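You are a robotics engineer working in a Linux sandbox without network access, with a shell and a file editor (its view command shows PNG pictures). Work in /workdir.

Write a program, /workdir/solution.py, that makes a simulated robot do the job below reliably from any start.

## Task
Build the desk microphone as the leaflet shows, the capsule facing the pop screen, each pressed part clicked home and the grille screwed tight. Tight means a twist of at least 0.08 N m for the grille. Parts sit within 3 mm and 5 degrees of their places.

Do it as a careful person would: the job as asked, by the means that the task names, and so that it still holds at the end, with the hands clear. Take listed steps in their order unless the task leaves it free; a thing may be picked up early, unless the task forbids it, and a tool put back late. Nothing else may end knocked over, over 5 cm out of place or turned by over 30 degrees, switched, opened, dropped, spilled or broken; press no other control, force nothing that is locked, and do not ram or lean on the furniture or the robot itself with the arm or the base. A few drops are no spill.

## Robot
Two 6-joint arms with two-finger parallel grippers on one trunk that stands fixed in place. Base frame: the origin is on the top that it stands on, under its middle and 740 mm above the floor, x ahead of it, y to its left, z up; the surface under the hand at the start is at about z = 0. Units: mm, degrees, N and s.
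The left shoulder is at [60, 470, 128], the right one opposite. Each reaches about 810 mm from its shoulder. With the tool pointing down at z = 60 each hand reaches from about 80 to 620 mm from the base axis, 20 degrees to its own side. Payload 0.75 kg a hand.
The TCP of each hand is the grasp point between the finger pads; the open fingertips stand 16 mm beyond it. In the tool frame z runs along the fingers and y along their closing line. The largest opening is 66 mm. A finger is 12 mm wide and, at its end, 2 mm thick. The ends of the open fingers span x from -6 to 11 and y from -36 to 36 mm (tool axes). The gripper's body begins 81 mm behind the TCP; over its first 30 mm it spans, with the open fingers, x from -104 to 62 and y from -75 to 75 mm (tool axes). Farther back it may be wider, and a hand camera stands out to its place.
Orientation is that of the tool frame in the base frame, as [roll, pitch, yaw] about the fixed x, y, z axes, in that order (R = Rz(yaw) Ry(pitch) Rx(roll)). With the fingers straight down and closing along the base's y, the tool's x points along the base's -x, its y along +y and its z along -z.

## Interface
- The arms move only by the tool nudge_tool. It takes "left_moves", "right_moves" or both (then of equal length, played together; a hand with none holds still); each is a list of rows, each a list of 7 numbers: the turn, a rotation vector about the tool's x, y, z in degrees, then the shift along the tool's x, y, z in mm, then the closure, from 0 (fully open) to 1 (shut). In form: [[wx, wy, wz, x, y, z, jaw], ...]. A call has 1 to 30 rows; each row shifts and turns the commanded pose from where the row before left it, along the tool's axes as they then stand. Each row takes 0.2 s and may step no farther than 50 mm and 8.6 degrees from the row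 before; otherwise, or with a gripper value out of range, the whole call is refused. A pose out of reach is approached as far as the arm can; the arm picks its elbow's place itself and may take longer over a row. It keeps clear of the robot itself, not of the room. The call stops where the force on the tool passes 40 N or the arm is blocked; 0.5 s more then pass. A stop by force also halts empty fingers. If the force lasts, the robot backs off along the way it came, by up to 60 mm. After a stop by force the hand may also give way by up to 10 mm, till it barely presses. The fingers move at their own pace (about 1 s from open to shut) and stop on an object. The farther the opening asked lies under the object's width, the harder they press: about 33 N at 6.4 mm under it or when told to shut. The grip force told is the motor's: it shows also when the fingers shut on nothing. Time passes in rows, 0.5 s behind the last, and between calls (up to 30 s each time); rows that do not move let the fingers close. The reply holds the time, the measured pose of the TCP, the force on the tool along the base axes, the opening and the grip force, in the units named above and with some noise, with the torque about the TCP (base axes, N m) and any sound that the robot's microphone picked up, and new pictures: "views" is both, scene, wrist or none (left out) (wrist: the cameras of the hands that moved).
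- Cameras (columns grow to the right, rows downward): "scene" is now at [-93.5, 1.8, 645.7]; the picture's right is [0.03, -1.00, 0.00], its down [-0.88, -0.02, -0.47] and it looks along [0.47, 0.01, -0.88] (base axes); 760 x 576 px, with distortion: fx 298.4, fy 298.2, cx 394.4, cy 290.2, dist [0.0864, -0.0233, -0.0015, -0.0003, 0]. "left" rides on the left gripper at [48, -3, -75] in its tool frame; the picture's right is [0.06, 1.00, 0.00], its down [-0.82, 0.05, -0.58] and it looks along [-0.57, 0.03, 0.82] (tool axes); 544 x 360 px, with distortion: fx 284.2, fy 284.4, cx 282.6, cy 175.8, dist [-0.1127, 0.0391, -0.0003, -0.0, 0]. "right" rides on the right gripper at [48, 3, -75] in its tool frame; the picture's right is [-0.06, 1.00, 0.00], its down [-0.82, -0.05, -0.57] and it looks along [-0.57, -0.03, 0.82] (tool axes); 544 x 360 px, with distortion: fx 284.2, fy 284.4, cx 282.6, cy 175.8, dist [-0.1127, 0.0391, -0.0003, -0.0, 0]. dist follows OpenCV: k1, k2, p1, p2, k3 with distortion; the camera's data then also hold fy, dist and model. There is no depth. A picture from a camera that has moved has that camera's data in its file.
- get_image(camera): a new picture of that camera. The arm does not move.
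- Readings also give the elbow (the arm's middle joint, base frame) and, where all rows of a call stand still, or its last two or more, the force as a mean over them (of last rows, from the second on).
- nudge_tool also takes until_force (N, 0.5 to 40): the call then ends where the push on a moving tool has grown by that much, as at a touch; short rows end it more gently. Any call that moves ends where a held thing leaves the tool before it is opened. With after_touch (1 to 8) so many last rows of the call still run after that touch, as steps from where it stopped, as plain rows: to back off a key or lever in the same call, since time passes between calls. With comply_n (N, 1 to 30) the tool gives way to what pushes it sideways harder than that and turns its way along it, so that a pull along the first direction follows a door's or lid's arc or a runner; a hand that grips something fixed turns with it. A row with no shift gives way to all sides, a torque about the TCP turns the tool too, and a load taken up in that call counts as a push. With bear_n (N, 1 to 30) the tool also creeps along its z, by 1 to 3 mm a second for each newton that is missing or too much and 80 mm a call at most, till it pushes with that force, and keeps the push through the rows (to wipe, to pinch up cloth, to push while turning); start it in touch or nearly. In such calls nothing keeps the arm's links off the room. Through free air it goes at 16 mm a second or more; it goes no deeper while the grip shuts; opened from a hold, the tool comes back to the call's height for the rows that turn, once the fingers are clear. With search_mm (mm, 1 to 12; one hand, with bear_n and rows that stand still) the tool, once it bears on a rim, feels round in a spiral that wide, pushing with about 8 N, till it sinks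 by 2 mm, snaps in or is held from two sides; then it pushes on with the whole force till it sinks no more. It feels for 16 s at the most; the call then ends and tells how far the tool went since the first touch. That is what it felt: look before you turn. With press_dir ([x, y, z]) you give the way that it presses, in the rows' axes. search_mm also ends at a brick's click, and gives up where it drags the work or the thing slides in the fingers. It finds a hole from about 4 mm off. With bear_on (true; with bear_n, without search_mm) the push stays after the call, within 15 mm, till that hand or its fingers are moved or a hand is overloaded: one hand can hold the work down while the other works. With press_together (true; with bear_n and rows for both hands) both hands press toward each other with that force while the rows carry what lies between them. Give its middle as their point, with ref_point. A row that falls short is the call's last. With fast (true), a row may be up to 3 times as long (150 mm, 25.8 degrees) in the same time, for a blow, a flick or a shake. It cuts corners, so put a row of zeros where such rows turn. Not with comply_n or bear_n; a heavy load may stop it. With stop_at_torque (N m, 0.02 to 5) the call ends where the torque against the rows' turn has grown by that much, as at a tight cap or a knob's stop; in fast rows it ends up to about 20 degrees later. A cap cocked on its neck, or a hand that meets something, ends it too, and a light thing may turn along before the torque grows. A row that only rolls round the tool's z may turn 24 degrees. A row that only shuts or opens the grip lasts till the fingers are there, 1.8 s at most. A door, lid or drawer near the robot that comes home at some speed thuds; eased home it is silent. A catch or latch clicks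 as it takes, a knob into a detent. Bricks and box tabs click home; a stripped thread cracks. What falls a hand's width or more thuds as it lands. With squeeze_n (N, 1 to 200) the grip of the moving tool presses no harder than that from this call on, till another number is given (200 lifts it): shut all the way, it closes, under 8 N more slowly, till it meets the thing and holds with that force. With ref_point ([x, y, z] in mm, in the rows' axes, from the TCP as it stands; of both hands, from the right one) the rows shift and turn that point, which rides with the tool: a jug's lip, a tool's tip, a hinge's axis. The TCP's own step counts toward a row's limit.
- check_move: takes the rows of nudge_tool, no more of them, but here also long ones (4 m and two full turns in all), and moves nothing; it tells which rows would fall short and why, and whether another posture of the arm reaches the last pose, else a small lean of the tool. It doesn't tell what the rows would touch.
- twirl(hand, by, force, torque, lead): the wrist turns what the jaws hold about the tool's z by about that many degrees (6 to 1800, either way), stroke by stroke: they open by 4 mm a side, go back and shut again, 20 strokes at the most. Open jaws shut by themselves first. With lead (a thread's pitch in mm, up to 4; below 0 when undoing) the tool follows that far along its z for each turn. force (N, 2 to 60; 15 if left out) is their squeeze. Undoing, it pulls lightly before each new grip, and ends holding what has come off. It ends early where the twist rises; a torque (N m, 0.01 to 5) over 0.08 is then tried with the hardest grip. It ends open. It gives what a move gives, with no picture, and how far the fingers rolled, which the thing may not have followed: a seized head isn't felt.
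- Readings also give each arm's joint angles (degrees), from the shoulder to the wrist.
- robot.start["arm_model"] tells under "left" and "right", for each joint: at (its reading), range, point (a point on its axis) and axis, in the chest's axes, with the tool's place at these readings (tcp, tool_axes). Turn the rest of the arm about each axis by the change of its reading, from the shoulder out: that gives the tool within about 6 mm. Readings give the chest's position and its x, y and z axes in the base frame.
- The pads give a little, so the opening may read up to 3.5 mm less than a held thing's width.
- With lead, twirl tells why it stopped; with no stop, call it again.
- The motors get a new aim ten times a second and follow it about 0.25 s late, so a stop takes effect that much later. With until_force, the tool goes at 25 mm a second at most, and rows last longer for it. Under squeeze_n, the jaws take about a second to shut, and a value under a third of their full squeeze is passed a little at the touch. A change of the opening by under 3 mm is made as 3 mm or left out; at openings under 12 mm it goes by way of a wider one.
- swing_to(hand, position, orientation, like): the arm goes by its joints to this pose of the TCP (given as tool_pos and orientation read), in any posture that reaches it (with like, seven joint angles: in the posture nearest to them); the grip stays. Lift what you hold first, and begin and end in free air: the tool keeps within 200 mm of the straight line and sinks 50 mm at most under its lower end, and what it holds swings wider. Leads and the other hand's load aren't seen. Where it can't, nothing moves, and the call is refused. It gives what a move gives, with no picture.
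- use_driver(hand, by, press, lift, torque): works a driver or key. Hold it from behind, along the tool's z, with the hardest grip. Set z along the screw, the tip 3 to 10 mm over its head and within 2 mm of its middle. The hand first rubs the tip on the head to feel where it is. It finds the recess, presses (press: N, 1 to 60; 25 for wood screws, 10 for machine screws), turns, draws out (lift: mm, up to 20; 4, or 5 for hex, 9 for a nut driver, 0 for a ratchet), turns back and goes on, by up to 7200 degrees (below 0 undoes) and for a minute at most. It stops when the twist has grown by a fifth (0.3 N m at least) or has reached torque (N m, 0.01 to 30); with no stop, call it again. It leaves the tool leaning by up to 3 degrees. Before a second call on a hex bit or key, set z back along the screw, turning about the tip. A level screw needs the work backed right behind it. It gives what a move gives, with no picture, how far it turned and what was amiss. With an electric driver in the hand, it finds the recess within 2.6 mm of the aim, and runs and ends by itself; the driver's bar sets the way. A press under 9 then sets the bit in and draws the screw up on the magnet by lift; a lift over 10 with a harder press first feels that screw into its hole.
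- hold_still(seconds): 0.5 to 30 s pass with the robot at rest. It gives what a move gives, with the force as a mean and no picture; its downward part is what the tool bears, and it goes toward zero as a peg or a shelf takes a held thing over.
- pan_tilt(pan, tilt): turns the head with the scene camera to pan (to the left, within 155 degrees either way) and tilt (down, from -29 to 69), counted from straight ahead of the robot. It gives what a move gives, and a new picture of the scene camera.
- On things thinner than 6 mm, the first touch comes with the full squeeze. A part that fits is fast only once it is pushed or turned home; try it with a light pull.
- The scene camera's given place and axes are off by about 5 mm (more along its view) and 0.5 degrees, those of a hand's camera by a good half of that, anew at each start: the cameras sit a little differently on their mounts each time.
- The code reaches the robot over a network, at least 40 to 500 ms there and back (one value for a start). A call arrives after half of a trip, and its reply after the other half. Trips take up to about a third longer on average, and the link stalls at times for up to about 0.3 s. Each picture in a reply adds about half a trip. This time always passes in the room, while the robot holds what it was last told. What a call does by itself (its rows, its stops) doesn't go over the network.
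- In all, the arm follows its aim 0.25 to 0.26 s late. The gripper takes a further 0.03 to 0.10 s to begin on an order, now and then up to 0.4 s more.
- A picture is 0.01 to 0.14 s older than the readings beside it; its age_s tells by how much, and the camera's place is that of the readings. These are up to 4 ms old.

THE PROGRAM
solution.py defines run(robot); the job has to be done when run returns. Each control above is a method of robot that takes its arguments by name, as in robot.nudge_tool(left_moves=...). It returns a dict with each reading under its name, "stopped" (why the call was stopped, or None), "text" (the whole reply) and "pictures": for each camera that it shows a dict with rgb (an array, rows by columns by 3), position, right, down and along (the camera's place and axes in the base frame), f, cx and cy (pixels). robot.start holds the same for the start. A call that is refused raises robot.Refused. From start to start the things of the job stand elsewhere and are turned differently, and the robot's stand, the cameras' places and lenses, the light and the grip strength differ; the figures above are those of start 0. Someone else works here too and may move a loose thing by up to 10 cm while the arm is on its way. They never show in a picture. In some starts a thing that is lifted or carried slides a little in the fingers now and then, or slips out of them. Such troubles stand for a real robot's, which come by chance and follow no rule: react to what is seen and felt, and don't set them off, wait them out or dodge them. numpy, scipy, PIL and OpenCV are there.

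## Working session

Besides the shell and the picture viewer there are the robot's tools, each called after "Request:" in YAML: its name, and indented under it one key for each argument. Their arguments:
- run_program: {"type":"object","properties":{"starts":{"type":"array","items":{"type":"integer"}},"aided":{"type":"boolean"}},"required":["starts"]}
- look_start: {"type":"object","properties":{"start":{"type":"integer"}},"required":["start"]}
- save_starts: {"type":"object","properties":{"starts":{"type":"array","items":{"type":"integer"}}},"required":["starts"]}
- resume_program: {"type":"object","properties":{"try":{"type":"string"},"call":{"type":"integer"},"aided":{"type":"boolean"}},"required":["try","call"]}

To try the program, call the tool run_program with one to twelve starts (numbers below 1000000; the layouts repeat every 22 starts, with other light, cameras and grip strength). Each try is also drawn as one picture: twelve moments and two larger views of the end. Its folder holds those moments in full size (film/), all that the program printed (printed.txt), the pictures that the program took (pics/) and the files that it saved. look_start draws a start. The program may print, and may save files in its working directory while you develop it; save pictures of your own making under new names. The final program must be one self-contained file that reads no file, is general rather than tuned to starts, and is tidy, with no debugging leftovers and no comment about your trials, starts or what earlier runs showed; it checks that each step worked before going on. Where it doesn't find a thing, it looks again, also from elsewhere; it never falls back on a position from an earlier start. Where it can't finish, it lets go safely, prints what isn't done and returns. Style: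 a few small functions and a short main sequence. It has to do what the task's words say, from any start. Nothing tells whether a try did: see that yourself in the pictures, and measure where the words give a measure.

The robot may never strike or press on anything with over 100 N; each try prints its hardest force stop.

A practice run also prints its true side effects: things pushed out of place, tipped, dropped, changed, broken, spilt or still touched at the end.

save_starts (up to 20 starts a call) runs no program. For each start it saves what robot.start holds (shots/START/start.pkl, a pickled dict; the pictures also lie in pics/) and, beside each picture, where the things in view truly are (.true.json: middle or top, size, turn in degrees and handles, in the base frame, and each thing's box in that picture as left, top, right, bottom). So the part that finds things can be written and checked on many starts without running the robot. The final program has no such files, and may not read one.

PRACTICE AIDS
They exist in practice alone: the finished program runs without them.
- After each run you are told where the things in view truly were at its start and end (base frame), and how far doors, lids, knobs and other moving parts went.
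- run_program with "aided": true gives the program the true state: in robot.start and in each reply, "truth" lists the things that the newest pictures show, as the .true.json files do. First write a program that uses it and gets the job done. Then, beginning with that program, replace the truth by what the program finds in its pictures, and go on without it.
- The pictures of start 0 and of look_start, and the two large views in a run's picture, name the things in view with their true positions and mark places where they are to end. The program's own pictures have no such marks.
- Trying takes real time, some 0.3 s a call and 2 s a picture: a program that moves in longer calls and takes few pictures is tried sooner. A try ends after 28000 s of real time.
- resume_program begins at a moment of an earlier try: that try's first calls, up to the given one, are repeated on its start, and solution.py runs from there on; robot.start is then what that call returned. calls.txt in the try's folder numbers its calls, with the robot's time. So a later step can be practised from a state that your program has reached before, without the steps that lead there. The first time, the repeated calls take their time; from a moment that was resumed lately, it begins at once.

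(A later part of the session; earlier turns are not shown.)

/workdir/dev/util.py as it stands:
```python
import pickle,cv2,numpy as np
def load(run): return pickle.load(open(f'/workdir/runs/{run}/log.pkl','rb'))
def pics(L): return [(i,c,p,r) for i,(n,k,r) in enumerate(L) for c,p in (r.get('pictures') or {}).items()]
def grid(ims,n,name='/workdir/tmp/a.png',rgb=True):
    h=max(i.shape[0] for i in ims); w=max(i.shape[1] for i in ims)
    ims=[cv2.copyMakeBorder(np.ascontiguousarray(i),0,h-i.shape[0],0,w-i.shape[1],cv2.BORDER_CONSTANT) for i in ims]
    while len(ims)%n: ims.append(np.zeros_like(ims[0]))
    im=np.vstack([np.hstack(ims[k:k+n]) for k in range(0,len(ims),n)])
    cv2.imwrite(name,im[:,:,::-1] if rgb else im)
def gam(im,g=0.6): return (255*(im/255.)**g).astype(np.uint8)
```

```bash
cd /workdir && cat src/85_steps.py src/90_main.py dev/t5.py dev/build.sh dev/harness.py dev/load.py
```

```text
# ---------------------------------------------------------------- handling parts

ASIDES = [(0, 0), (0, 0), *(1.2 * turn(Z, np.array([0, 180, 60, 240, 120, 300]))[:, :2, 0])]


def check_hold(bench, arm, picture, sigma=(0.3, 0.7, 0.3, 0.5, 0.2, 0.5)):
    """Fits the held part in the hand's picture, as it was and as if it had slid in the fingers a little or far."""
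    prior, cover = inv(arm.mount) @ arm.held, moved(bench.solids(), inv(arm.camera()))
    pad = inv(arm.held) @ shift(*PAD)
    A = np.column_stack([untwist(pad @ twist(v) @ inv(pad)) for v in np.eye(6)])
    best, little, far = 0.15, (1, 5, 2, 3, 0.4, 3), (6, 20, 5, 7, 0.5, 7)
    for spread, along in ((sigma, 0), (little, 0), (far, 0), (far, -14), (far, 14)):
        if spread is far and best > 0.55:
            return
        quality, seen, _ = arm.load.fit(picture, prior @ shift(z=along), A * np.square(spread) @ A.T, cover)
        turned, slid = np.linalg.norm(between(prior @ pad, seen @ pad).reshape(2, 3), axis=1)
        before, after = (picture.trace(arm.load.shape, T, cover)[3].sum() + 5 for T in (prior, seen))
        merit = quality * np.sqrt(min(after / before, 1)) - min(0.015 * (turned + slid), 0.17)
        if merit > best + 0.03:
            best, arm.held = merit, arm.mount @ seen


def let_go(bench, arm):
    """Opens the hand, backs off and notes where the part was left."""
    arm.relax()
    if arm.load:
        bench.leave(arm.load, arm.tool() @ arm.held)
    arm.load = None
    arm.grip(arm.opening + SPARE)
    arm.line(arm.tool() @ shift(z=-BACK_OFF))
    arm.grip(WIDEST)


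def review(bench, arm, part):
    """Looks at the foot and at a part on it; tells whether both are there."""
    picture = arm.picture()
    return bench.look(arm, bench.foot, picture) and bench.look(arm, part, picture)


def lift(bench, arm):
    """Lifts what the hand has just taken; where the rack comes along, it puts both down again."""
    rack, before = bench.rack, arm.camera()
    arm.line(shift(z=25) @ arm.tool())
    if arm.load.berth is not None and rack in bench.standing:
        picture, cover = arm.picture(), moved(arm.load.shape, inv(arm.mount) @ arm.held)
        stayed, came = (rack.fit(picture, inv(camera) @ rack.pose(), np.diag([4, 9, 16, 25, 25, 1]), cover)[0]
                        for camera in (arm.camera(), before))
        if came > max(2 * stayed, 0.4):
            arm.press(PAD, 25)
            let_go(bench, arm)
            raise Trouble('the rack came along')


def pick(bench, part, way):
    """Looks at a part from just behind the grasp, takes it and lifts it."""
    arm, grasp = way.arm, inv(part.pose()) @ way.start
    bench.go(arm, way.start @ shift(z=-BACK_OFF))
    part.spot.loosen([3, 3, 0, 0, 0, 0])
    if not bench.look(arm, part):
        raise Trouble(f'the {part.name} is not where it was')
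    tool = part.pose() @ grasp
    arm.jaw = 1 - way.grasp.opening / WIDEST
    arm.line(tool @ shift(z=-18))
    arm.settle(tool, tolerance=0.9, away=-tool[:3, 2])
    arm.relax()
    arm.grip(0, squeeze_n=part.squeeze)
    if not max(way.grasp.width - 5, 2) < arm.opening < way.grasp.width + 2.5:
        arm.grip(max(way.grasp.opening - SPARE, arm.opening))
        let_go(bench, arm)
        part.astray = True
        raise Trouble(f'the fingers missed the {part.name}')
    arm.load, arm.held, arm.width = part, inv(arm.tool()) @ part.pose(), arm.opening
    arm.held = shift(y=-(arm.held @ grasp @ shift(*PAD))[1, 3]) @ arm.held
    bench.standing.remove(part)
    part.astray, part.not_at, part.views = False, (), ()
    check_hold(bench, arm, arm.picture(), (1, 0.7, 2.5, 1, 0.5, 0.7))
    lift(bench, arm)


def set_down(bench, part, way):
    """Lays the held part on the table."""
    arm = way.arm
    places = way.goal @ inv(way.grasp.pose) @ turn(Z, part.turns)
    T = places[angle_between(places @ inv(arm.held), way.goal).argmin()]
    bench.go(arm, shift(z=25) @ T @ inv(arm.held))
    check_hold(bench, arm, arm.picture())
    arm.settle(shift(z=4) @ T @ inv(arm.held), arm.held[:3, 3], 1.5)
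    arm.press(arm.held[:3, 3], 4)
    let_go(bench, arm)
    if way.tip not in part.tips:
        return bench.lose(part)
    rest, part.laid, part.score = part.resting(way.tip), (way.tip,), 0
    yaw = heading(T[:3, 2]) if 30 < way.tip < 150 else heading(T[:3, 1]) - 90
    bench.put(part, rest, [*(T[:2, 3] - (turn(Z, yaw) @ rest)[:2, 3]), yaw], [2, 2, 3])


def fit_on(bench, part, way):
    """Brings the held part over its seat, lowers it and presses it home; where it catches, it aims again."""
    arm, hover = way.arm, part.depth + part.above + HOVER
    seat = bench.seat(part, way.goal @ arm.held)

    def target(height):
        return shift(z=height) @ bench.foot.pose() @ seat @ inv(arm.held)

    def height():
        return (arm.tool() @ arm.held - bench.foot.pose() @ seat)[2, 3]

    def take_aim():
        picture = arm.picture()
        check_hold(bench, arm, picture)
        return bench.look(arm, bench.foot, picture)

    bench.go(arm, target(hover))
    for _ in range(4):
        before = arm.held
        if not take_aim():
            bench.foot.spot.loosen([5, 5, 3, 0, 0, 0])
            raise Trouble('the foot is not where it was')
        if abs(between(before, arm.held)).max() < 4:
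            break
        arm.line(target(hover))
    arm.line(target(hover - 9))
    caught = part.depth
    for aside in ASIDES:
        arm.line(target(caught + 6), 8)
        take_aim()
        arm.settle(shift(*aside) @ target(caught + 3), arm.held[:3, 3], 0.5)
        arm.press(arm.held[:3, 3], height(), part.play if part.clicks else -np.inf)
        part.home = arm.clicked
        arm.relax()
        bench.foot.spot.loosen([0.3, 0.3, 0.2, 0, 0, 0])
        take_aim()
        if part.home or -3 < height() < part.play:
            let_go(bench, arm)
            if not review(bench, arm, part) and not part.home:
                bench.lose(part)
            return
        caught = height() if 0 < height() < part.depth - 6 else part.depth
    arm.line(target(hover))
    way = plan(bench, part, handicap=30)
    if way.tip is not None:
        set_down(bench, part, way)
    raise Trouble(f'the {part.name} does not go onto its seat')


def reach_over(bench, part, grasps):
    """Brings a hand to a seated part in one of the grasps, a look away from it; gives the arm and the tool's pose."""
    tops = holds(bench, part, bench.foot.pose() @ part.seat @ shift(z=part.play / 2), grasps, 0, bench.foot)
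    way = first_permitted(bench, carries(tops, tops))
    if way is None:
        raise Trouble(f'no hand reaches the top of the {part.name}')
    grasp = inv(bench.foot.pose()) @ way.start
    bench.go(way.arm, way.start @ shift(z=-BACK_OFF))
    if not (review(bench, way.arm, part) and bench.seated(part)):
        bench.lose(part)
        raise Trouble(f'the {part.name} is not where it was')
    return way.arm, bench.foot.pose() @ grasp


def push_home(bench, part):
    """Presses a seated part down with the shut fingertips until it clicks."""
    top = shift(z=part.points()[:, 2].max() + 3)
    arm, tool = reach_over(bench, part, [Grasp(top @ turn(Y, 180 + t) @ shift(*-END), 0, abs(t) / 5) for t in UPRIGHT])
    arm.grip(0)
    arm.line(tool @ shift(z=-12))
    arm.settle(tool, END)
    arm.press(END, 3 + part.play / 2, np.inf)
    part.home = arm.clicked
    arm.relax()
    arm.line(shift(z=20) @ arm.tool())
    arm.grip(WIDEST)
    if not part.home:
        raise Trouble(f'the {part.name} does not click')


def screw_down(bench, part):
    """Turns the seated grille from above until a further try at the full twist gains nothing."""
    arm, tool = reach_over(bench, part, [Grasp(shift(z=48) @ turn(Y, 180), 50)])
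    tool = tool @ twist(arm.flange.value)
    arm.line(tool @ shift(z=-18))
    for _ in range(14):
        arm.settle(tool, tolerance=1)
        arm.relax()
        reply = arm.read(bench.robot.twirl(hand=arm.side, by=240, force=25, torque=0.15, lead=1.0))
        tight = 'torque asked for' in str(reply['stopped']) and reply['fingers rolled'] < 10
        arm.slack = np.zeros(6)
        arm.follow([arm.solve(tool @ shift(z=-BACK_OFF * tight))])
        if tight:
            break
    bench.foot.spot.loosen([4, 4, 5, 0, 0, 0])
    part.spot.loosen([2, 2, 0, 3, 1, 1])
    part.home = tight and review(bench, arm, part) and bench.seated(part)
    if not part.home:
        raise Trouble(f'the {part.name} does not get tight')


# ---------------------------------------------------------------- the job

def calibrate(bench, arm):
    """Learns the errors of an arm's readings by looking at the foot from three sides."""
    foot, seen = bench.foot, 0
    while seen < 3:
        if len(foot.views) > 7 or not approach(bench, [arm], foot.middle(), 240 if seen else 300, foot, 45):
            raise Trouble(f'the {arm.side} hand does not see the foot')
        if bench.look(arm, foot, needed=0.36):
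            seen += 1
        else:
            survey(bench)
    foot.views = ()


def get_ready(bench):
    """Parks the arms, calibrates them and finds all the things."""
    for arm in bench.arms:
        arm.find_mount()
        arm.follow([arm.joints - [0, 12, 0, 0, 0, 0], drawn_in(arm.joints), PARKED])
    survey(bench)
    if bench.foot not in bench.standing:
        raise Trouble('the foot is nowhere to be seen')
    for arm in bench.arms:
        calibrate(bench, arm)
    bench.standing = [bench.foot]
    survey(bench)
    sweep(bench, bench.parts)


def advance(bench, part):
    """Takes a part one carry further; tells whether it is now fast on its seat."""
    locate(bench, part)
    if not (part.home or bench.seated(part)):
        way = plan(bench, part)
        if not way.arm.load:
            pick(bench, part, way)
        (fit_on if way.tip is None else set_down)(bench, part, way)
    if bench.seated(part) and not part.home:
        if part.clicks:
            push_home(bench, part)
        if part.screws:
            screw_down(bench, part)
        return True
    return part.home


def install(bench, part):
    """Fits one part to the microphone; after a trouble it looks afresh and goes on from there."""
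    for _ in range(12):
        try:
            if advance(bench, part):
                return bench.join(part)
        except (Trouble, bench.robot.Refused) as trouble:
            print(f'Trying again: {trouble}.')
            for arm in bench.arms:
                if arm.jaw and not arm.load:
                    arm.relax()
                    arm.grip(WIDEST)
    raise Trouble(f'the {part.name} could not be fitted')


def clear_hands(bench):
    """Lays down what a hand still holds and parks the arms."""
    arm = bench.holder()
    if arm:
        set_down(bench, arm.load, plan(bench, arm.load, handicap=np.inf))
    for arm in bench.arms:
        bench.park(arm)


def run(robot):
    bench = Bench(robot)
    try:
        get_ready(bench)
        for part in bench.parts:
            install(bench, part)
    except (Trouble, robot.Refused) as trouble:
        print(f'Stopped: {trouble}. Not fitted:', ', '.join(part.name for part in bench.parts if part in bench.loose))
    try:
        clear_hands(bench)
    except (Trouble, robot.Refused) as trouble:
        print(f'The hands are not clear: {trouble}.')

#!/bin/bash
# build.sh [test file]: solution.py = sources + harness + test
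cd /workdir; cat src/*.py > solution.py
if [ -n "$1" ]; then cat dev/harness.py "$1" >> solution.py; fi
python3 -m py_compile solution.py && wc -l solution.py


# ================================================================ development harness
import pickle, os, sys, time, traceback, glob
sys.path.insert(0, '/workdir/dev')
from draw import draw
np.set_printoptions(precision=2, suppress=True, linewidth=220)
TRUE = {'foot': 'microphone foot', 'rack': 'parts rack', 'leaflet': 'microphone leaflet'}
class Rec:
    def __init__(s, robot):
        s._r = robot; s.start = robot.start; s.Refused = robot.Refused; s.n = 0; s.t = robot.start['time']; s.truth = {}; s.note(robot.start); s.log = []; s.last=robot.start
    def note(s, r):
        for t in r.get('truth') or []: s.truth[t['name']] = t
    def __getattr__(s, n):
        if n.startswith('__'): raise AttributeError(n)
        f = getattr(s._r, n)
        def g(**k):
            if s.n > 1150: raise SystemError('too many calls')
            try: r = f(**k)
            except s.Refused as e: say('REFUSED', n, e); s.n += 1; raise
            s.n += 1; s.t = r.get('time', s.t); s.note(r); s.last=r
            s.log.append((n, k, {a: b for a, b in r.items() if a != 'pictures'}))
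            if r.get('heard'): say('   SOUND', r['heard'])
            if n == 'twirl': say('   twirl', r[k['hand'] + '_tool_pos'], r['stopped'], r.get('fingers rolled'))
            elif r.get('stopped'): say('   STOPPED', r['stopped'])
            return r
        return g
REC = None; FITS = []; SEARCHES = []
LOGF = None
def say(*a):
    global LOGF
    LOGF = LOGF or open('dev.txt', 'w')
    _print(f'[{REC.n} {REC.t:.0f}]' if REC else '', *a, file=LOGF, flush=True)
_print = print
def print(*a): say('PRINT', *a); _print(f'[{REC.n}]', *a)
def picdata(p): return dict(png=cv2.imencode('.png', p.rgb)[1], free=np.packbits(p.free), lens=p.lens, dist=p.distortion, camera=p.camera.copy())
def coverdata(cover): return [(c.round,c.half,c.frame,c.bore,c.mark) for c in cover]
_fit = Picture.fit
def fit(self, shape, prior, covariance, cover=(), tries=40):
    t = time.process_time(); out = _fit(self, shape, prior, covariance, cover, tries)
    if tries != 40: return out
    fr = sys._getframe(2); name = getattr(sys._getframe(1).f_locals.get('self'), 'name', '?')
    say(f'  fit{len(FITS)} {fr.f_code.co_name} {name} q={out[0]:.2f} d', between(prior, out[1]), 'prior', np.sqrt(np.diag(covariance)).round(1), f'{time.process_time()-t:.1f}s')
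    im = draw(self, [(shape, out[1], cover)], size=400, pad=20)
    cv2.putText(im, f'{len(FITS)} {name} {out[0]:.2f}', (4, 16), 0, .55, (255, 255, 0), 1, cv2.LINE_AA)
    os.makedirs('fits', exist_ok=True); cv2.imwrite(f'fits/{len(FITS):03d}.jpg', im[..., ::-1])
    FITS.append(dict(picdata(self), name=name, fn=fr.f_code.co_name, prior=prior, cov=covariance, out=out, cover=coverdata(cover), n=REC.n))
    return out
Picture.fit = fit
traced_slot = Picture.slot_turn
def slot_turn(self, *a):
    r = traced_slot(self, *a)
    if sys._getframe(2).f_code.co_name != 'sharpen': say('      slot', r)
    return r
Picture.slot_turn = slot_turn
def truth_of(thing): return REC.truth.get(TRUE.get(thing.name, thing.name))
def miss(thing, T=None):
    t = truth_of(thing)
    if t is None: return '?'
    p = apply(thing.pose() if T is None else T, thing.points()); d = (p.min(0) + p.max(0)) / 2 - t['centre']
    return f'{np.linalg.norm(d[:2]):.0f}' + ('!!' if np.linalg.norm(d[:2]) > 20 and thing.name != 'leaflet' else '')
def wrap(main):
    def run(robot):
        global REC
        REC = Rec(robot)
        try: main(REC)
        except Exception: say(traceback.format_exc()); _print(traceback.format_exc()[-900:])
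        pickle.dump(FITS, open('fits.pkl', 'wb')); pickle.dump(REC.log, open('calls.pkl', 'wb'))
        _print('calls', REC.n, 'time', REC.t, 'cpu', round(time.process_time()))
    return run
Rec.__getstate__ = lambda s: {}
def traced(owner, name, after=None, before=None):
    f = owner[name] if isinstance(owner, dict) else getattr(owner, name)
    def g(*a, **k):
        if before: before(*a, **k)
        r = f(*a, **k)
        if after: after(r, *a, **k)
        return r
    if isinstance(owner, dict): owner[name] = g
    else: setattr(owner, name, g)
G = globals(); AIM = [None]
def _cmd(r, arm, commands, **k):
    extra = [l for l in arm.reply['text'].split('\n') if not re.match(r'(left_|right_|time|chest|head|left joints|right joints|truth|stops so far)', l) and l.strip()]
    if AIM[0] is not None:
        T, p = AIM[0]; say('     ', sys._getframe(2).f_code.co_name, 'off', apply(arm.tool(), [p])[0] - apply(T, [p])[0], 'rot', between(T, arm.tool())[:3].round(1), 'F', arm.force, 'op', arm.opening, *extra)
    elif extra and 'views' not in k: say('     ', *extra)
traced(Arm, 'command', _cmd)
def _aim(arm, T, p=PAD, *a, **k): AIM[0] = (T, p)
def _noaim(*a, **k): AIM[0] = None
traced(Arm, 'settle', _noaim, _aim)
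traced(Arm, 'press', _noaim, lambda arm, p, depth, *a, **k: (_aim(arm, shift(z=-depth) @ arm.tool(), p), say('    press', round(depth, 1))))
traced(Arm, 'follow', None, _noaim)
traced(Arm, 'grip', lambda r, arm, o, **k: say('    grip', round(o, 1), '->', arm.opening, arm.reply[arm.side + '_grasp_force']))
def show(w): return f'{w.cost:.1f} {w.arm.side} w{w.grasp.width} tip {w.tip} tilt {lean(w.start @ turn(X, 180)):.0f} {lean(w.goal @ turn(X, 180)):.0f} {w.arm.solve(w.start).round()} {w.arm.solve(w.goal).round()} to {w.goal[:3, 3].round()}'
traced(G, 'plan', lambda w, b, p, **k: say('  plan', show(w)))
for _n in ('pick', 'set_down', 'fit_on', 'push_home', 'screw_down', 'inspect', 'locate'):
    traced(G, _n, None, lambda b, p, *a, _n=_n: say(' ' + _n.upper(), p.name))
traced(G, 'sweep', None, lambda b, ps: [p for p in ps if p not in b.standing] and say(' SWEEP', [p.name for p in ps if p not in b.standing]))
def _best(r, s):
    r = r[0] if r else (0,)
    if r[0] > 0.1: say(f'    search {s.thing.name} {r[0]:.2f} at', r[1][:3, 3].round(), f'lean {lean(r[1]):.0f} miss', miss(s.thing, r[1]))
    else: say(f'    search {s.thing.name} {r[0]:.2f}')
traced(Search, 'finds', _best)
traced(Bench, 'place', lambda r, b, t, T, rest, sg: sg == 3 and say('    placed', t.name, T[:3, 3].round(), f'lean {lean(T):.0f} miss', miss(t)))
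traced(G, 'still_there', lambda r, b, p, t: r or t not in b.standing or say(f'    doubt {t.name} {t.score:.2f} miss', miss(t)))
HEAD = []
def _head(p, b, pan, tilt):
    say('   head', pan, tilt); HEAD.append((p, REC.n))
traced(G, 'head_picture', _head, lambda *a: _noaim())
def _survey(r, b):
    say('  survey', ' '.join(f'{t.name.split()[-1]}:' + (f'{t.score:.2f}/{miss(t)}' if t in b.standing else 'NONE') for t in b.loose))
    p, n = HEAD[0]; HEAD.clear(); os.makedirs('heads', exist_ok=True)
    cv2.imwrite(f'heads/{n:04d}.jpg', draw(p, [(t.solids(), inv(p.camera) @ t.pose()) for t in b.standing], scale=2, pad=None, flip=False)[..., ::-1])
traced(G, 'survey', _survey)
def _seated(r, b, p):
    if p in b.standing and sys._getframe(2).f_code.co_name == 'advance' and np.linalg.norm((p.pose() - b.foot.pose() @ p.seat)[:3, 3]) < 40:
        say('   seated', r, 'home', p.home, between(b.foot.pose() @ b.seat(p, p.pose()), p.pose()))
traced(Bench, 'seated', _seated)
traced(Bench, 'join', lambda r, b, p: say('  JOINED', p.name, truth_of(p) and {k: v for k, v in truth_of(p).items() if k in ('centre', 'yaw', 'size')}))
class Pk(pickle.Pickler):
    def persistent_id(s, o):
        if o is REC: return 'REC'
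        if isinstance(o, type) and G.get(o.__name__) is o and o.__name__ != 'Rotation': return o.__name__
class Up(pickle.Unpickler):
    def persistent_load(s, n): return G[n]
def checkpoint(bench, part):
    for arm in bench.arms: arm.reply = {a: b for a, b in arm.reply.items() if a != 'pictures'}
    k = bench.parts.index(part)
    with open(f'ck{k}.pkl', 'wb') as f: Pk(f).dump((bench, k, REC.n, REC.t))
    say(f'==== {k} {part.name}')
traced(G, 'install', None, checkpoint)
def restore(robot):
    """the newest checkpoint whose arms stand as the robot does now"""
    for path in sorted(glob.glob('/workdir/runs/*/ck*.pkl'), key=os.path.getmtime)[::-1][:900]:
        try: bench, k, n, t = Up(open(path, 'rb')).load()
        except Exception: continue
        if all(np.abs(np.array(a.reply[a.side + '_tool_pos']) - robot.start[a.side + '_tool_pos']).max() < 15 for a in bench.arms) and abs(t - robot.start['time']) < 1:
            robot.n = n; say('restored', path)
            for old, new in zip([bench.foot, *bench.parts], [make_foot(), *make_parts()]):
                if old in bench.parts[k:]:
                    for key, v in new.__dict__.items():
                        if key not in ('spot', 'rest', 'home', 'fitted', 'laid', 'astray', 'not_at', 'score', 'views'): setattr(old, key, v)
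            return bench, k
    raise Exception('no checkpoint')
_run = run
def main(robot):
    if robot.start['time'] == 0: return _run(robot)
    bench, k = restore(robot)
    try:
        for part in bench.parts[k:k + UPTO]: install(bench, part)
    except Trouble as t: print('Stopped', t)
    clear_hands(bench)
UPTO = 11
run = wrap(main)
import sys,glob,pickle; sys.path.insert(0,'/workdir/dev')
from util import *
from mock import Mock
for f in sorted(glob.glob('/workdir/src/*.py')): exec(compile(open(f).read(),f,'exec'))
np.set_printoptions(precision=2, suppress=True, linewidth=200)
from draw import draw
LAY=pickle.load(open('/workdir/dev/layouts.pkl','rb'))
def repic(f):
    c=f['camera']; L=f['lens']
    p=Picture(dict(rgb=cv2.imdecode(f['png'],1),right=c[:3,0],down=c[:3,1],along=c[:3,2],position=c[:3,3],f=L[0,0],fy=L[1,1],cx=L[0,2],cy=L[1,2],dist=f['dist']))
    p.free=np.unpackbits(f['free'])[:p.free.size].reshape(p.free.shape); return p
def recover(f):
    out=[]
    for rnd,half,frame,bore,mark in f['cover']:
        s=object.__new__(Solid); s.round,s.half,s.frame,s.bore,s.mark=rnd,half,frame,bore,mark; out.append(s)
    return out
def fits(*runs): return [f for r in runs for d in glob.glob(f'/workdir/runs/{r}*') for f in pickle.load(open(d+'/fits.pkl','rb'))]
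from scipy.spatial import cKDTree
def bundle(make,d,F,fixed=(),its=6,cov=None,show=None):
    d=np.array(d,float); free=[k for k in range(len(d)) if k not in fixed]
    views=[[repic(f),f['out'][1],f['cov'] if cov is None else cov,f['prior'],recover(f)] for f in F]
    for it in range(its):
        A=np.eye(len(free))*.3; b=np.zeros(len(free)); Q=[]
        sh=make(*d); alt=[make(*(d+1e-3*np.eye(len(d))[k])) for k in free]
        for v in views:
            pic,T,C,P,cv=v
            q,T,_=pic.refine(sh,T,P,C,(4,3,2,1.5,1.2) if it in (0,2) else (2,1.5,1.2),cv); v[1]=T; Q.append(q)
            p,uv,n,w0=pic.trace(sh,T,cv)
            if len(p)<10 or q<.25: continue
            sp=1.5 if it>1 else 3
            off,st=pic.nearest_edges(uv,n,sp); w=w0*st/(1+(off/sp)**2)**2
            J=np.einsum('ni,nij->nj',n,pic.motion(T,p)); D=[]
            for a in alt:
                p2=outline(a,inv(T)[:3,3])[0]; dist,k=cKDTree(p2).query(p)
                D.append(np.where(dist<.005,((pic.project(apply(T,p2[k]))-uv)*n).sum(1)/1e-3,0))
            D=np.array(D).T; Hi=inv(J.T*w@J+4*inv(C)); r=off-J@Hi@(J.T*w@off-4*inv(C)@between(P,T)); D2=D-J@Hi@(J.T*w@D)
            A+=D.T*w@D2; b+=D.T*w@r
        d[free]+=np.linalg.solve(A,b)
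    import inspect
    print(', '.join(f'{n}={x:.2f}' for n,x in zip(inspect.signature(make).parameters,d)),'| q',np.mean(Q).round(2),np.min(Q).round(2))
    return [draw(v[0],[(make(*d),v[1],v[4])],size=330,pad=8) for v in views],d,views
TRUE = {'foot': 'microphone foot', 'rack': 'parts rack', 'leaflet': 'microphone leaflet'}
def usual(th): return shift(z=6.2) if th.name in ('circuit board', 'pop screen') else th.resting(th.tips[0])
def shot(n):
    s=pickle.load(open(f'/workdir/shots/{n}/start.pkl','rb'))
    tr={t['name']:t for t in json.load(open(glob.glob(f'/workdir/shots/{n}/pics/*scene.true.json')[0]))['things']}
    return s,tr
import json,os
def filepic(path):
    d=json.load(open(path+'.json')); d['rgb']=cv2.imread(path+'.png')[...,::-1].copy(); return Picture(d)
class _Up(pickle.Unpickler):
    def persistent_load(s,n): return None if n=='REC' else globals()[n]
def ck(run,k):
    b=_Up(open(glob.glob(f'/workdir/runs/{run}')[0]+f'/ck{k}.pkl','rb')).load()
    for old,new in zip([b[0].foot,b[0].leaflet,b[0].rack,*b[0].parts],[make_foot(),make_leaflet(),make_rack(),*make_parts()]):
        for key,v in new.__dict__.items():
            if key not in ('spot','rest','home','fitted','laid','astray','not_at','score','views'): setattr(old,key,v)
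    return b
```

```bash
cd /workdir && grep -n "====" runs/032_start47/dev.txt | head -20 && sed -n '/==== 9/,/==== 10/p' runs/032_start47/dev.txt | cut -c1-220 | grep -v "off \[" | head -120
```

```text
50:[32 68] ==== 0 gain knob
96:[72 134] ==== 1 stem tube
194:[163 263] ==== 2 rubber damper
246:[223 341] ==== 3 bottom cup
321:[280 430] ==== 4 circuit board
376:[334 502] ==== 5 brass band
448:[410 614] ==== 6 body sleeve
494:[456 679] ==== 7 capsule deck
568:[505 751] ==== 8 capsule
614:[554 830] ==== 9 grille
704:[626 1043] ==== 10 pop screen
[554 830] ==== 9 grille
[554 830]  LOCATE grille
[557 837]    head 0 69
[557 837]   survey foot:0.38/4 leaflet:0.39/22 rack:0.52/7 screen:0.71/9 grille:0.56/5
[557 837]  INSPECT grille
[561 843]     search grille 0.49 at [  34. -249.   25.] lean 90 miss 5
[561 843]     placed grille [  34. -249.   25.] lean 90 miss 5
[561 843]   fit183 look grille q=0.42 d [-0.4  -0.    0.    0.01 -0.1  -0.05] prior [4.  0.2 0.2 0.6 3.8 3.1] 0.3s
[563 843]   plan 4.7 right w49 tip None tilt 38 55 [  70.   11.  126.   19.   77. -132.] [ 99.  12.  99. -55.  90. -67.] to [166. -88. 187.]
[563 843]  PICK grille
[566 855]   fit184 look grille q=0.49 d [-0.02  0.04  0.05 -0.47 -0.55 -1.  ] prior [1.1 0.2 0.2 0.6 3.1 3.1] 0.3s
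[572 866]     grip 0 -> 48.6 31.9
[573 867]   fit185 check_hold grille q=0.47 d [-0.01 -0.15 -0.01 -0.46  0.42 -0.42] prior [2.1 0.9 1.7 0.9 1.3 0.9] 0.3s
[573 867]   fit186 check_hold grille q=0.51 d [ 0.05 -0.43 -0.07 -0.56  0.43  0.93] prior [2.1 4.8 1.4 4.  1.5 3. ] 0.3s
[573 867]   fit187 check_hold grille q=0.52 d [ 0.06 -0.46  0.03 -0.55  0.45  0.94] prior [ 7.3 19.4  5.7 13.   4.6  7. ] 0.3s
[573 867]   fit188 check_hold grille q=0.42 d [ 0.16 -1.87  0.12 -0.1   0.36 11.51] prior [ 7.3 19.4  5.7 13.   4.6  7. ] 0.4s
[573 867]   fit189 check_hold grille q=0.43 d [-2.38 -7.87 -0.01 -1.24  0.19 -6.9 ] prior [ 7.3 19.4  5.7 13.   4.6  7. ] 0.4s
[574 870]  FIT_ON grille
[576 874]    STOPPED stopped in row 13 (right hand): the held thing left the tool; the commanded pose is now the measured one
[576 874] PRINT Trying again: the grille slipped out of the fingers.
[578 876]     grip 66 -> 66.1 0.0
[578 876]  LOCATE grille
[582 885]    head 0 69
[582 885]     doubt rack 0.24 miss 7
[582 885]     search rack 0.24 at [ 227. -284.    0.] lean 0 miss 4
[582 885]     search rack 0.24 at [ 227. -284.    0.] lean 0 miss 4
[582 885]     search rack 0.24 at [ 227. -284.    0.] lean 0 miss 4
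[582 885]     search rack 0.24 at [ 227. -284.    0.] lean 0 miss 4
[583 890]    head 0 45
[583 890]     search rack 0.26 at [ 227. -283.    0.] lean 0 miss 6
[583 890]     search rack 0.26 at [ 227. -283.    0.] lean 0 miss 6
[583 890]     search rack 0.26 at [ 227. -283.    0.] lean 0 miss 6
[583 890]     search rack 0.26 at [ 227. -283.    0.] lean 0 miss 6
[584 894]    head 50 65
[584 894]     search rack 0.24 at [ 231. -284.    0.] lean 0 miss 7
[584 894]     search rack 0.24 at [ 231. -284.    0.] lean 0 miss 7
[584 894]     search rack 0.24 at [ 231. -284.    0.] lean 0 miss 7
[584 894]     search rack 0.24 at [ 231. -284.    0.] lean 0 miss 7
[585 898]    head -50 65
[585 898]     search rack 0.25 at [ 226. -283.    0.] lean 0 miss 5
[585 898]     search rack 0.25 at [ 226. -283.    0.] lean 0 miss 5
[585 898]     search rack 0.25 at [ 226. -283.    0.] lean 0 miss 5
[585 898]     search rack 0.25 at [ 226. -283.    0.] lean 0 miss 5
[586 905]    head 150 65
[586 905]     search rack 0.12 at [-145.  198.    0.] lean 0 miss 611!!
[586 905]     search rack 0.12 at [-145.  198.    0.] lean 0 miss 611!!
[586 905]     search rack 0.12 at [-145.  198.    0.] lean 0 miss 611!!
[586 905]     search rack 0.12 at [-145.  198.    0.] lean 0 miss 611!!
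[586 905]     search grille 0.30 at [167. -84. 152.] lean 0 miss 168!!
[586 905]     search grille 0.30 at [167. -84. 152.] lean 0 miss 168!!
[586 905]     search grille 0.30 at [167. -84. 152.] lean 0 miss 168!!
[586 905]   survey foot:0.38/4 leaflet:0.39/22 rack:0.24/7 screen:0.71/9 grille:0.30/168!!
[586 905]  INSPECT grille
[590 920]     search grille 0.20 at [177. -96. 152.] lean 0 miss 156!!
[594 931]     search grille 0.20 at [ 149. -117.   43.] lean 90 miss 170!!
[594 931]     placed grille [154. -53.  43.] lean 90 miss 168!!
[594 931]   fit190 look grille q=0.44 d [-0.23 -0.    0.    0.   -0.06  0.17] prior [4.  0.2 0.2 0.7 3.9 3.1] 0.2s
[594 931] PRINT Trying again: no hand can take the grille further.
[594 931]  LOCATE grille
[597 964]    head 0 69
[597 964]     doubt grille 0.04 miss 168!!
[597 964]     search grille 0.31 at [167. -86. 152.] lean 0 miss 166!!
[597 964]     search grille 0.31 at [167. -86. 152.] lean 0 miss 166!!
[597 964]     search grille 0.31 at [167. -86. 152.] lean 0 miss 166!!
[597 964]   survey foot:0.39/4 leaflet:0.39/22 rack:0.25/7 screen:0.71/9 grille:0.31/166!!
[597 964]  INSPECT grille
[601 976]     search grille 0.22 at [171. -87. 152.] lean 0 miss 165!!
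[605 986]     search grille 0.39 at [175. -89. 161.] lean 0 miss 163!!
[605 986]     placed grille [176. -88. 152.] lean 0 miss 164!!
[605 986]   fit191 look grille q=0.39 d [ 0.   -0.    0.   -0.14  0.04 -0.01] prior [0.2 0.2 0.3 3.1 3.1 0.7] 0.2s
[605 986]    seated True home False [ 0.    0.   -0.   -0.47  0.44  0.99]
[605 986]    seated True home False [ 0.    0.   -0.   -0.47  0.44  0.99]
[605 986]  SCREW_DOWN grille
[609 1000]   fit192 look foot q=0.65 d [ 0.01  0.   -0.02 -0.48  0.38  0.13] prior [0.2 0.2 0.2 1.  1.  0.8] 0.8s
[609 1000]   fit193 look grille q=0.23 d [-0.   -0.01  0.    0.15  0.03 -0.05] prior [0.2 0.2 0.2 0.7 0.8 0.7] 0.2s
[614 1011]    twirl [178.0, -96.2, 213.4] the grip shut on nothing 0.0
[619 1021]    twirl [178.4, -94.2, 213.1] the grip shut on nothing 0.0
[624 1041]    twirl [178.1, -94.2, 202.5] the twist at the wrist rose to the torque asked for 0.0
[626 1043]   fit194 look foot q=0.67 d [-0.01 -0.01  0.05 -0.09 -0.1  -0.04] prior [0.2 0.2 5.  4.1 4.  0.8] 1.3s
[626 1043]   fit195 look grille q=0.30 d [ 0.37  0.29  0.    1.23 -1.39  0.27] prior [1.  1.  0.2 3.4 3.4 3.1] 0.2s
[626 1043]   JOINED grille {'centre': [177.0, -252.0, 32.0], 'size': [50.0, 50.0, 65.0], 'yaw': -49.0}
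[626 1043] ==== 10 pop screen
```

```bash
cd /workdir && ls runs/032_start47/heads runs/032_start47/ | head -80; grep -h "twirl" runs/032_start4[089]/dev.txt | head -30
```

```text
runs/032_start47/:
calls.pkl
calls.txt
ck0.pkl
ck1.pkl
ck10.pkl
ck2.pkl
ck3.pkl
ck4.pkl
ck5.pkl
ck6.pkl
ck7.pkl
ck8.pkl
ck9.pkl
dev.txt
film
film.png
fits
fits.pkl
heads
pics
printed.txt
solution.py

runs/032_start47/heads:
0003.jpg
0032.jpg
0033.jpg
0075.jpg
0167.jpg
0226.jpg
0283.jpg
0337.jpg
0359.jpg
0413.jpg
0459.jpg
0508.jpg
0557.jpg
0582.jpg
0597.jpg
0629.jpg
[589 1045]    twirl [165.0, -58.9, 196.6] None 240.0
[595 1075]    twirl [165.3, -59.7, 194.8] None 240.0
[601 1105]    twirl [165.4, -60.2, 195.4] None 240.0
[606 1139]    twirl [166.3, -58.7, 196.5] None 240.0
[611 1164]    twirl [166.2, -58.7, 198.9] the twist at the wrist rose to the torque asked for 111.0
[619 1194]    twirl [166.6, -57.6, 201.9] the twist at the wrist rose to the torque asked for 5.0
[702 1179]    twirl [147.1, 127.9, 199.4] None 240.0
[707 1206]    twirl [146.9, 128.4, 198.7] None 240.0
[713 1236]    twirl [146.1, 127.4, 196.1] None 240.0
[718 1263]    twirl [146.7, 127.5, 201.0] None 240.0
[722 1286]    twirl [144.7, 127.3, 202.1] the twist at the wrist rose to the torque asked for 106.0
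[727 1307]    twirl [147.6, 128.2, 201.0] the twist at the wrist rose to the torque asked for 0.0
[618 960]    twirl [137.9, -55.9, 194.0] None 240.0
[624 990]    twirl [138.4, -55.6, 196.8] None 240.0
[630 1019]    twirl [138.1, -56.1, 194.6] None 240.0
[636 1048]    twirl [137.6, -57.1, 196.2] None 240.0
[640 1070]    twirl [138.1, -55.6, 200.5] the twist at the wrist rose to the torque asked for 106.0
[646 1093]    twirl [138.3, -54.8, 201.7] the twist at the wrist rose to the torque asked for 0.0
```

View /workdir/runs/032_start47/heads/0582.jpg

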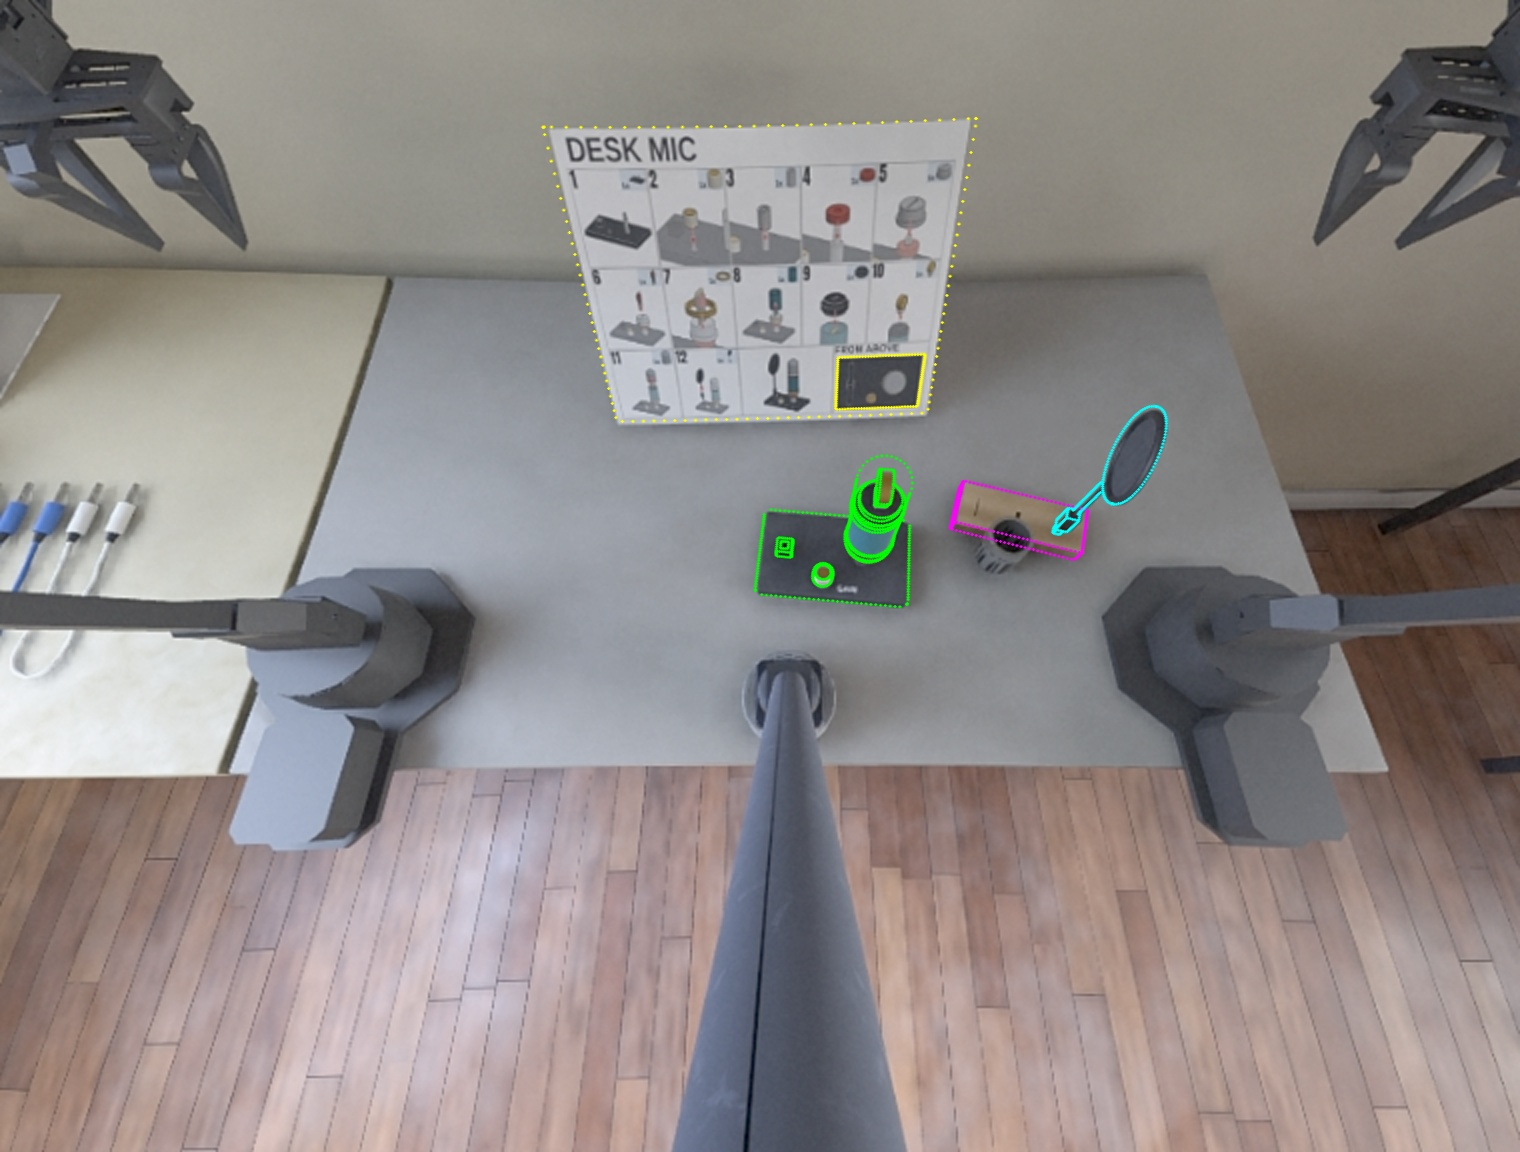

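```bash
cd /workdir && cat dev/fits.py; python3 dev/fits.py 032_start47 "[183,184,190,191,193,195]" 3 400; ls runs/032_start47/pics | sed -n '/^5[5-9]/p;/^6[0-2]/p' | grep png
```

```text
import sys,glob; sys.path.insert(0,'/workdir/dev')
from util import *
run=glob.glob(f'/workdir/runs/{sys.argv[1]}*')[0]; fs=sorted(glob.glob(run+'/fits/*.jpg'))
idx=eval(sys.argv[2]) if len(sys.argv)>2 else range(len(fs)); n=int(sys.argv[3]) if len(sys.argv)>3 else 6; sz=int(sys.argv[4]) if len(sys.argv)>4 else 270
ims=[cv2.imread(fs[k]) for k in idx if k<len(fs)]
grid([cv2.resize(i,None,fx=sz/400,fy=sz/400,interpolation=cv2.INTER_AREA) for i in ims],n,rgb=False)
552_scene.png
556_right.png
561_right.png
569_right.png
573_right.png
577_right.png
594_right.png
599_right.png
602_scene.png
606_right.png
611_right.png
618_right.png
628_scene.png
629_scene.png
```

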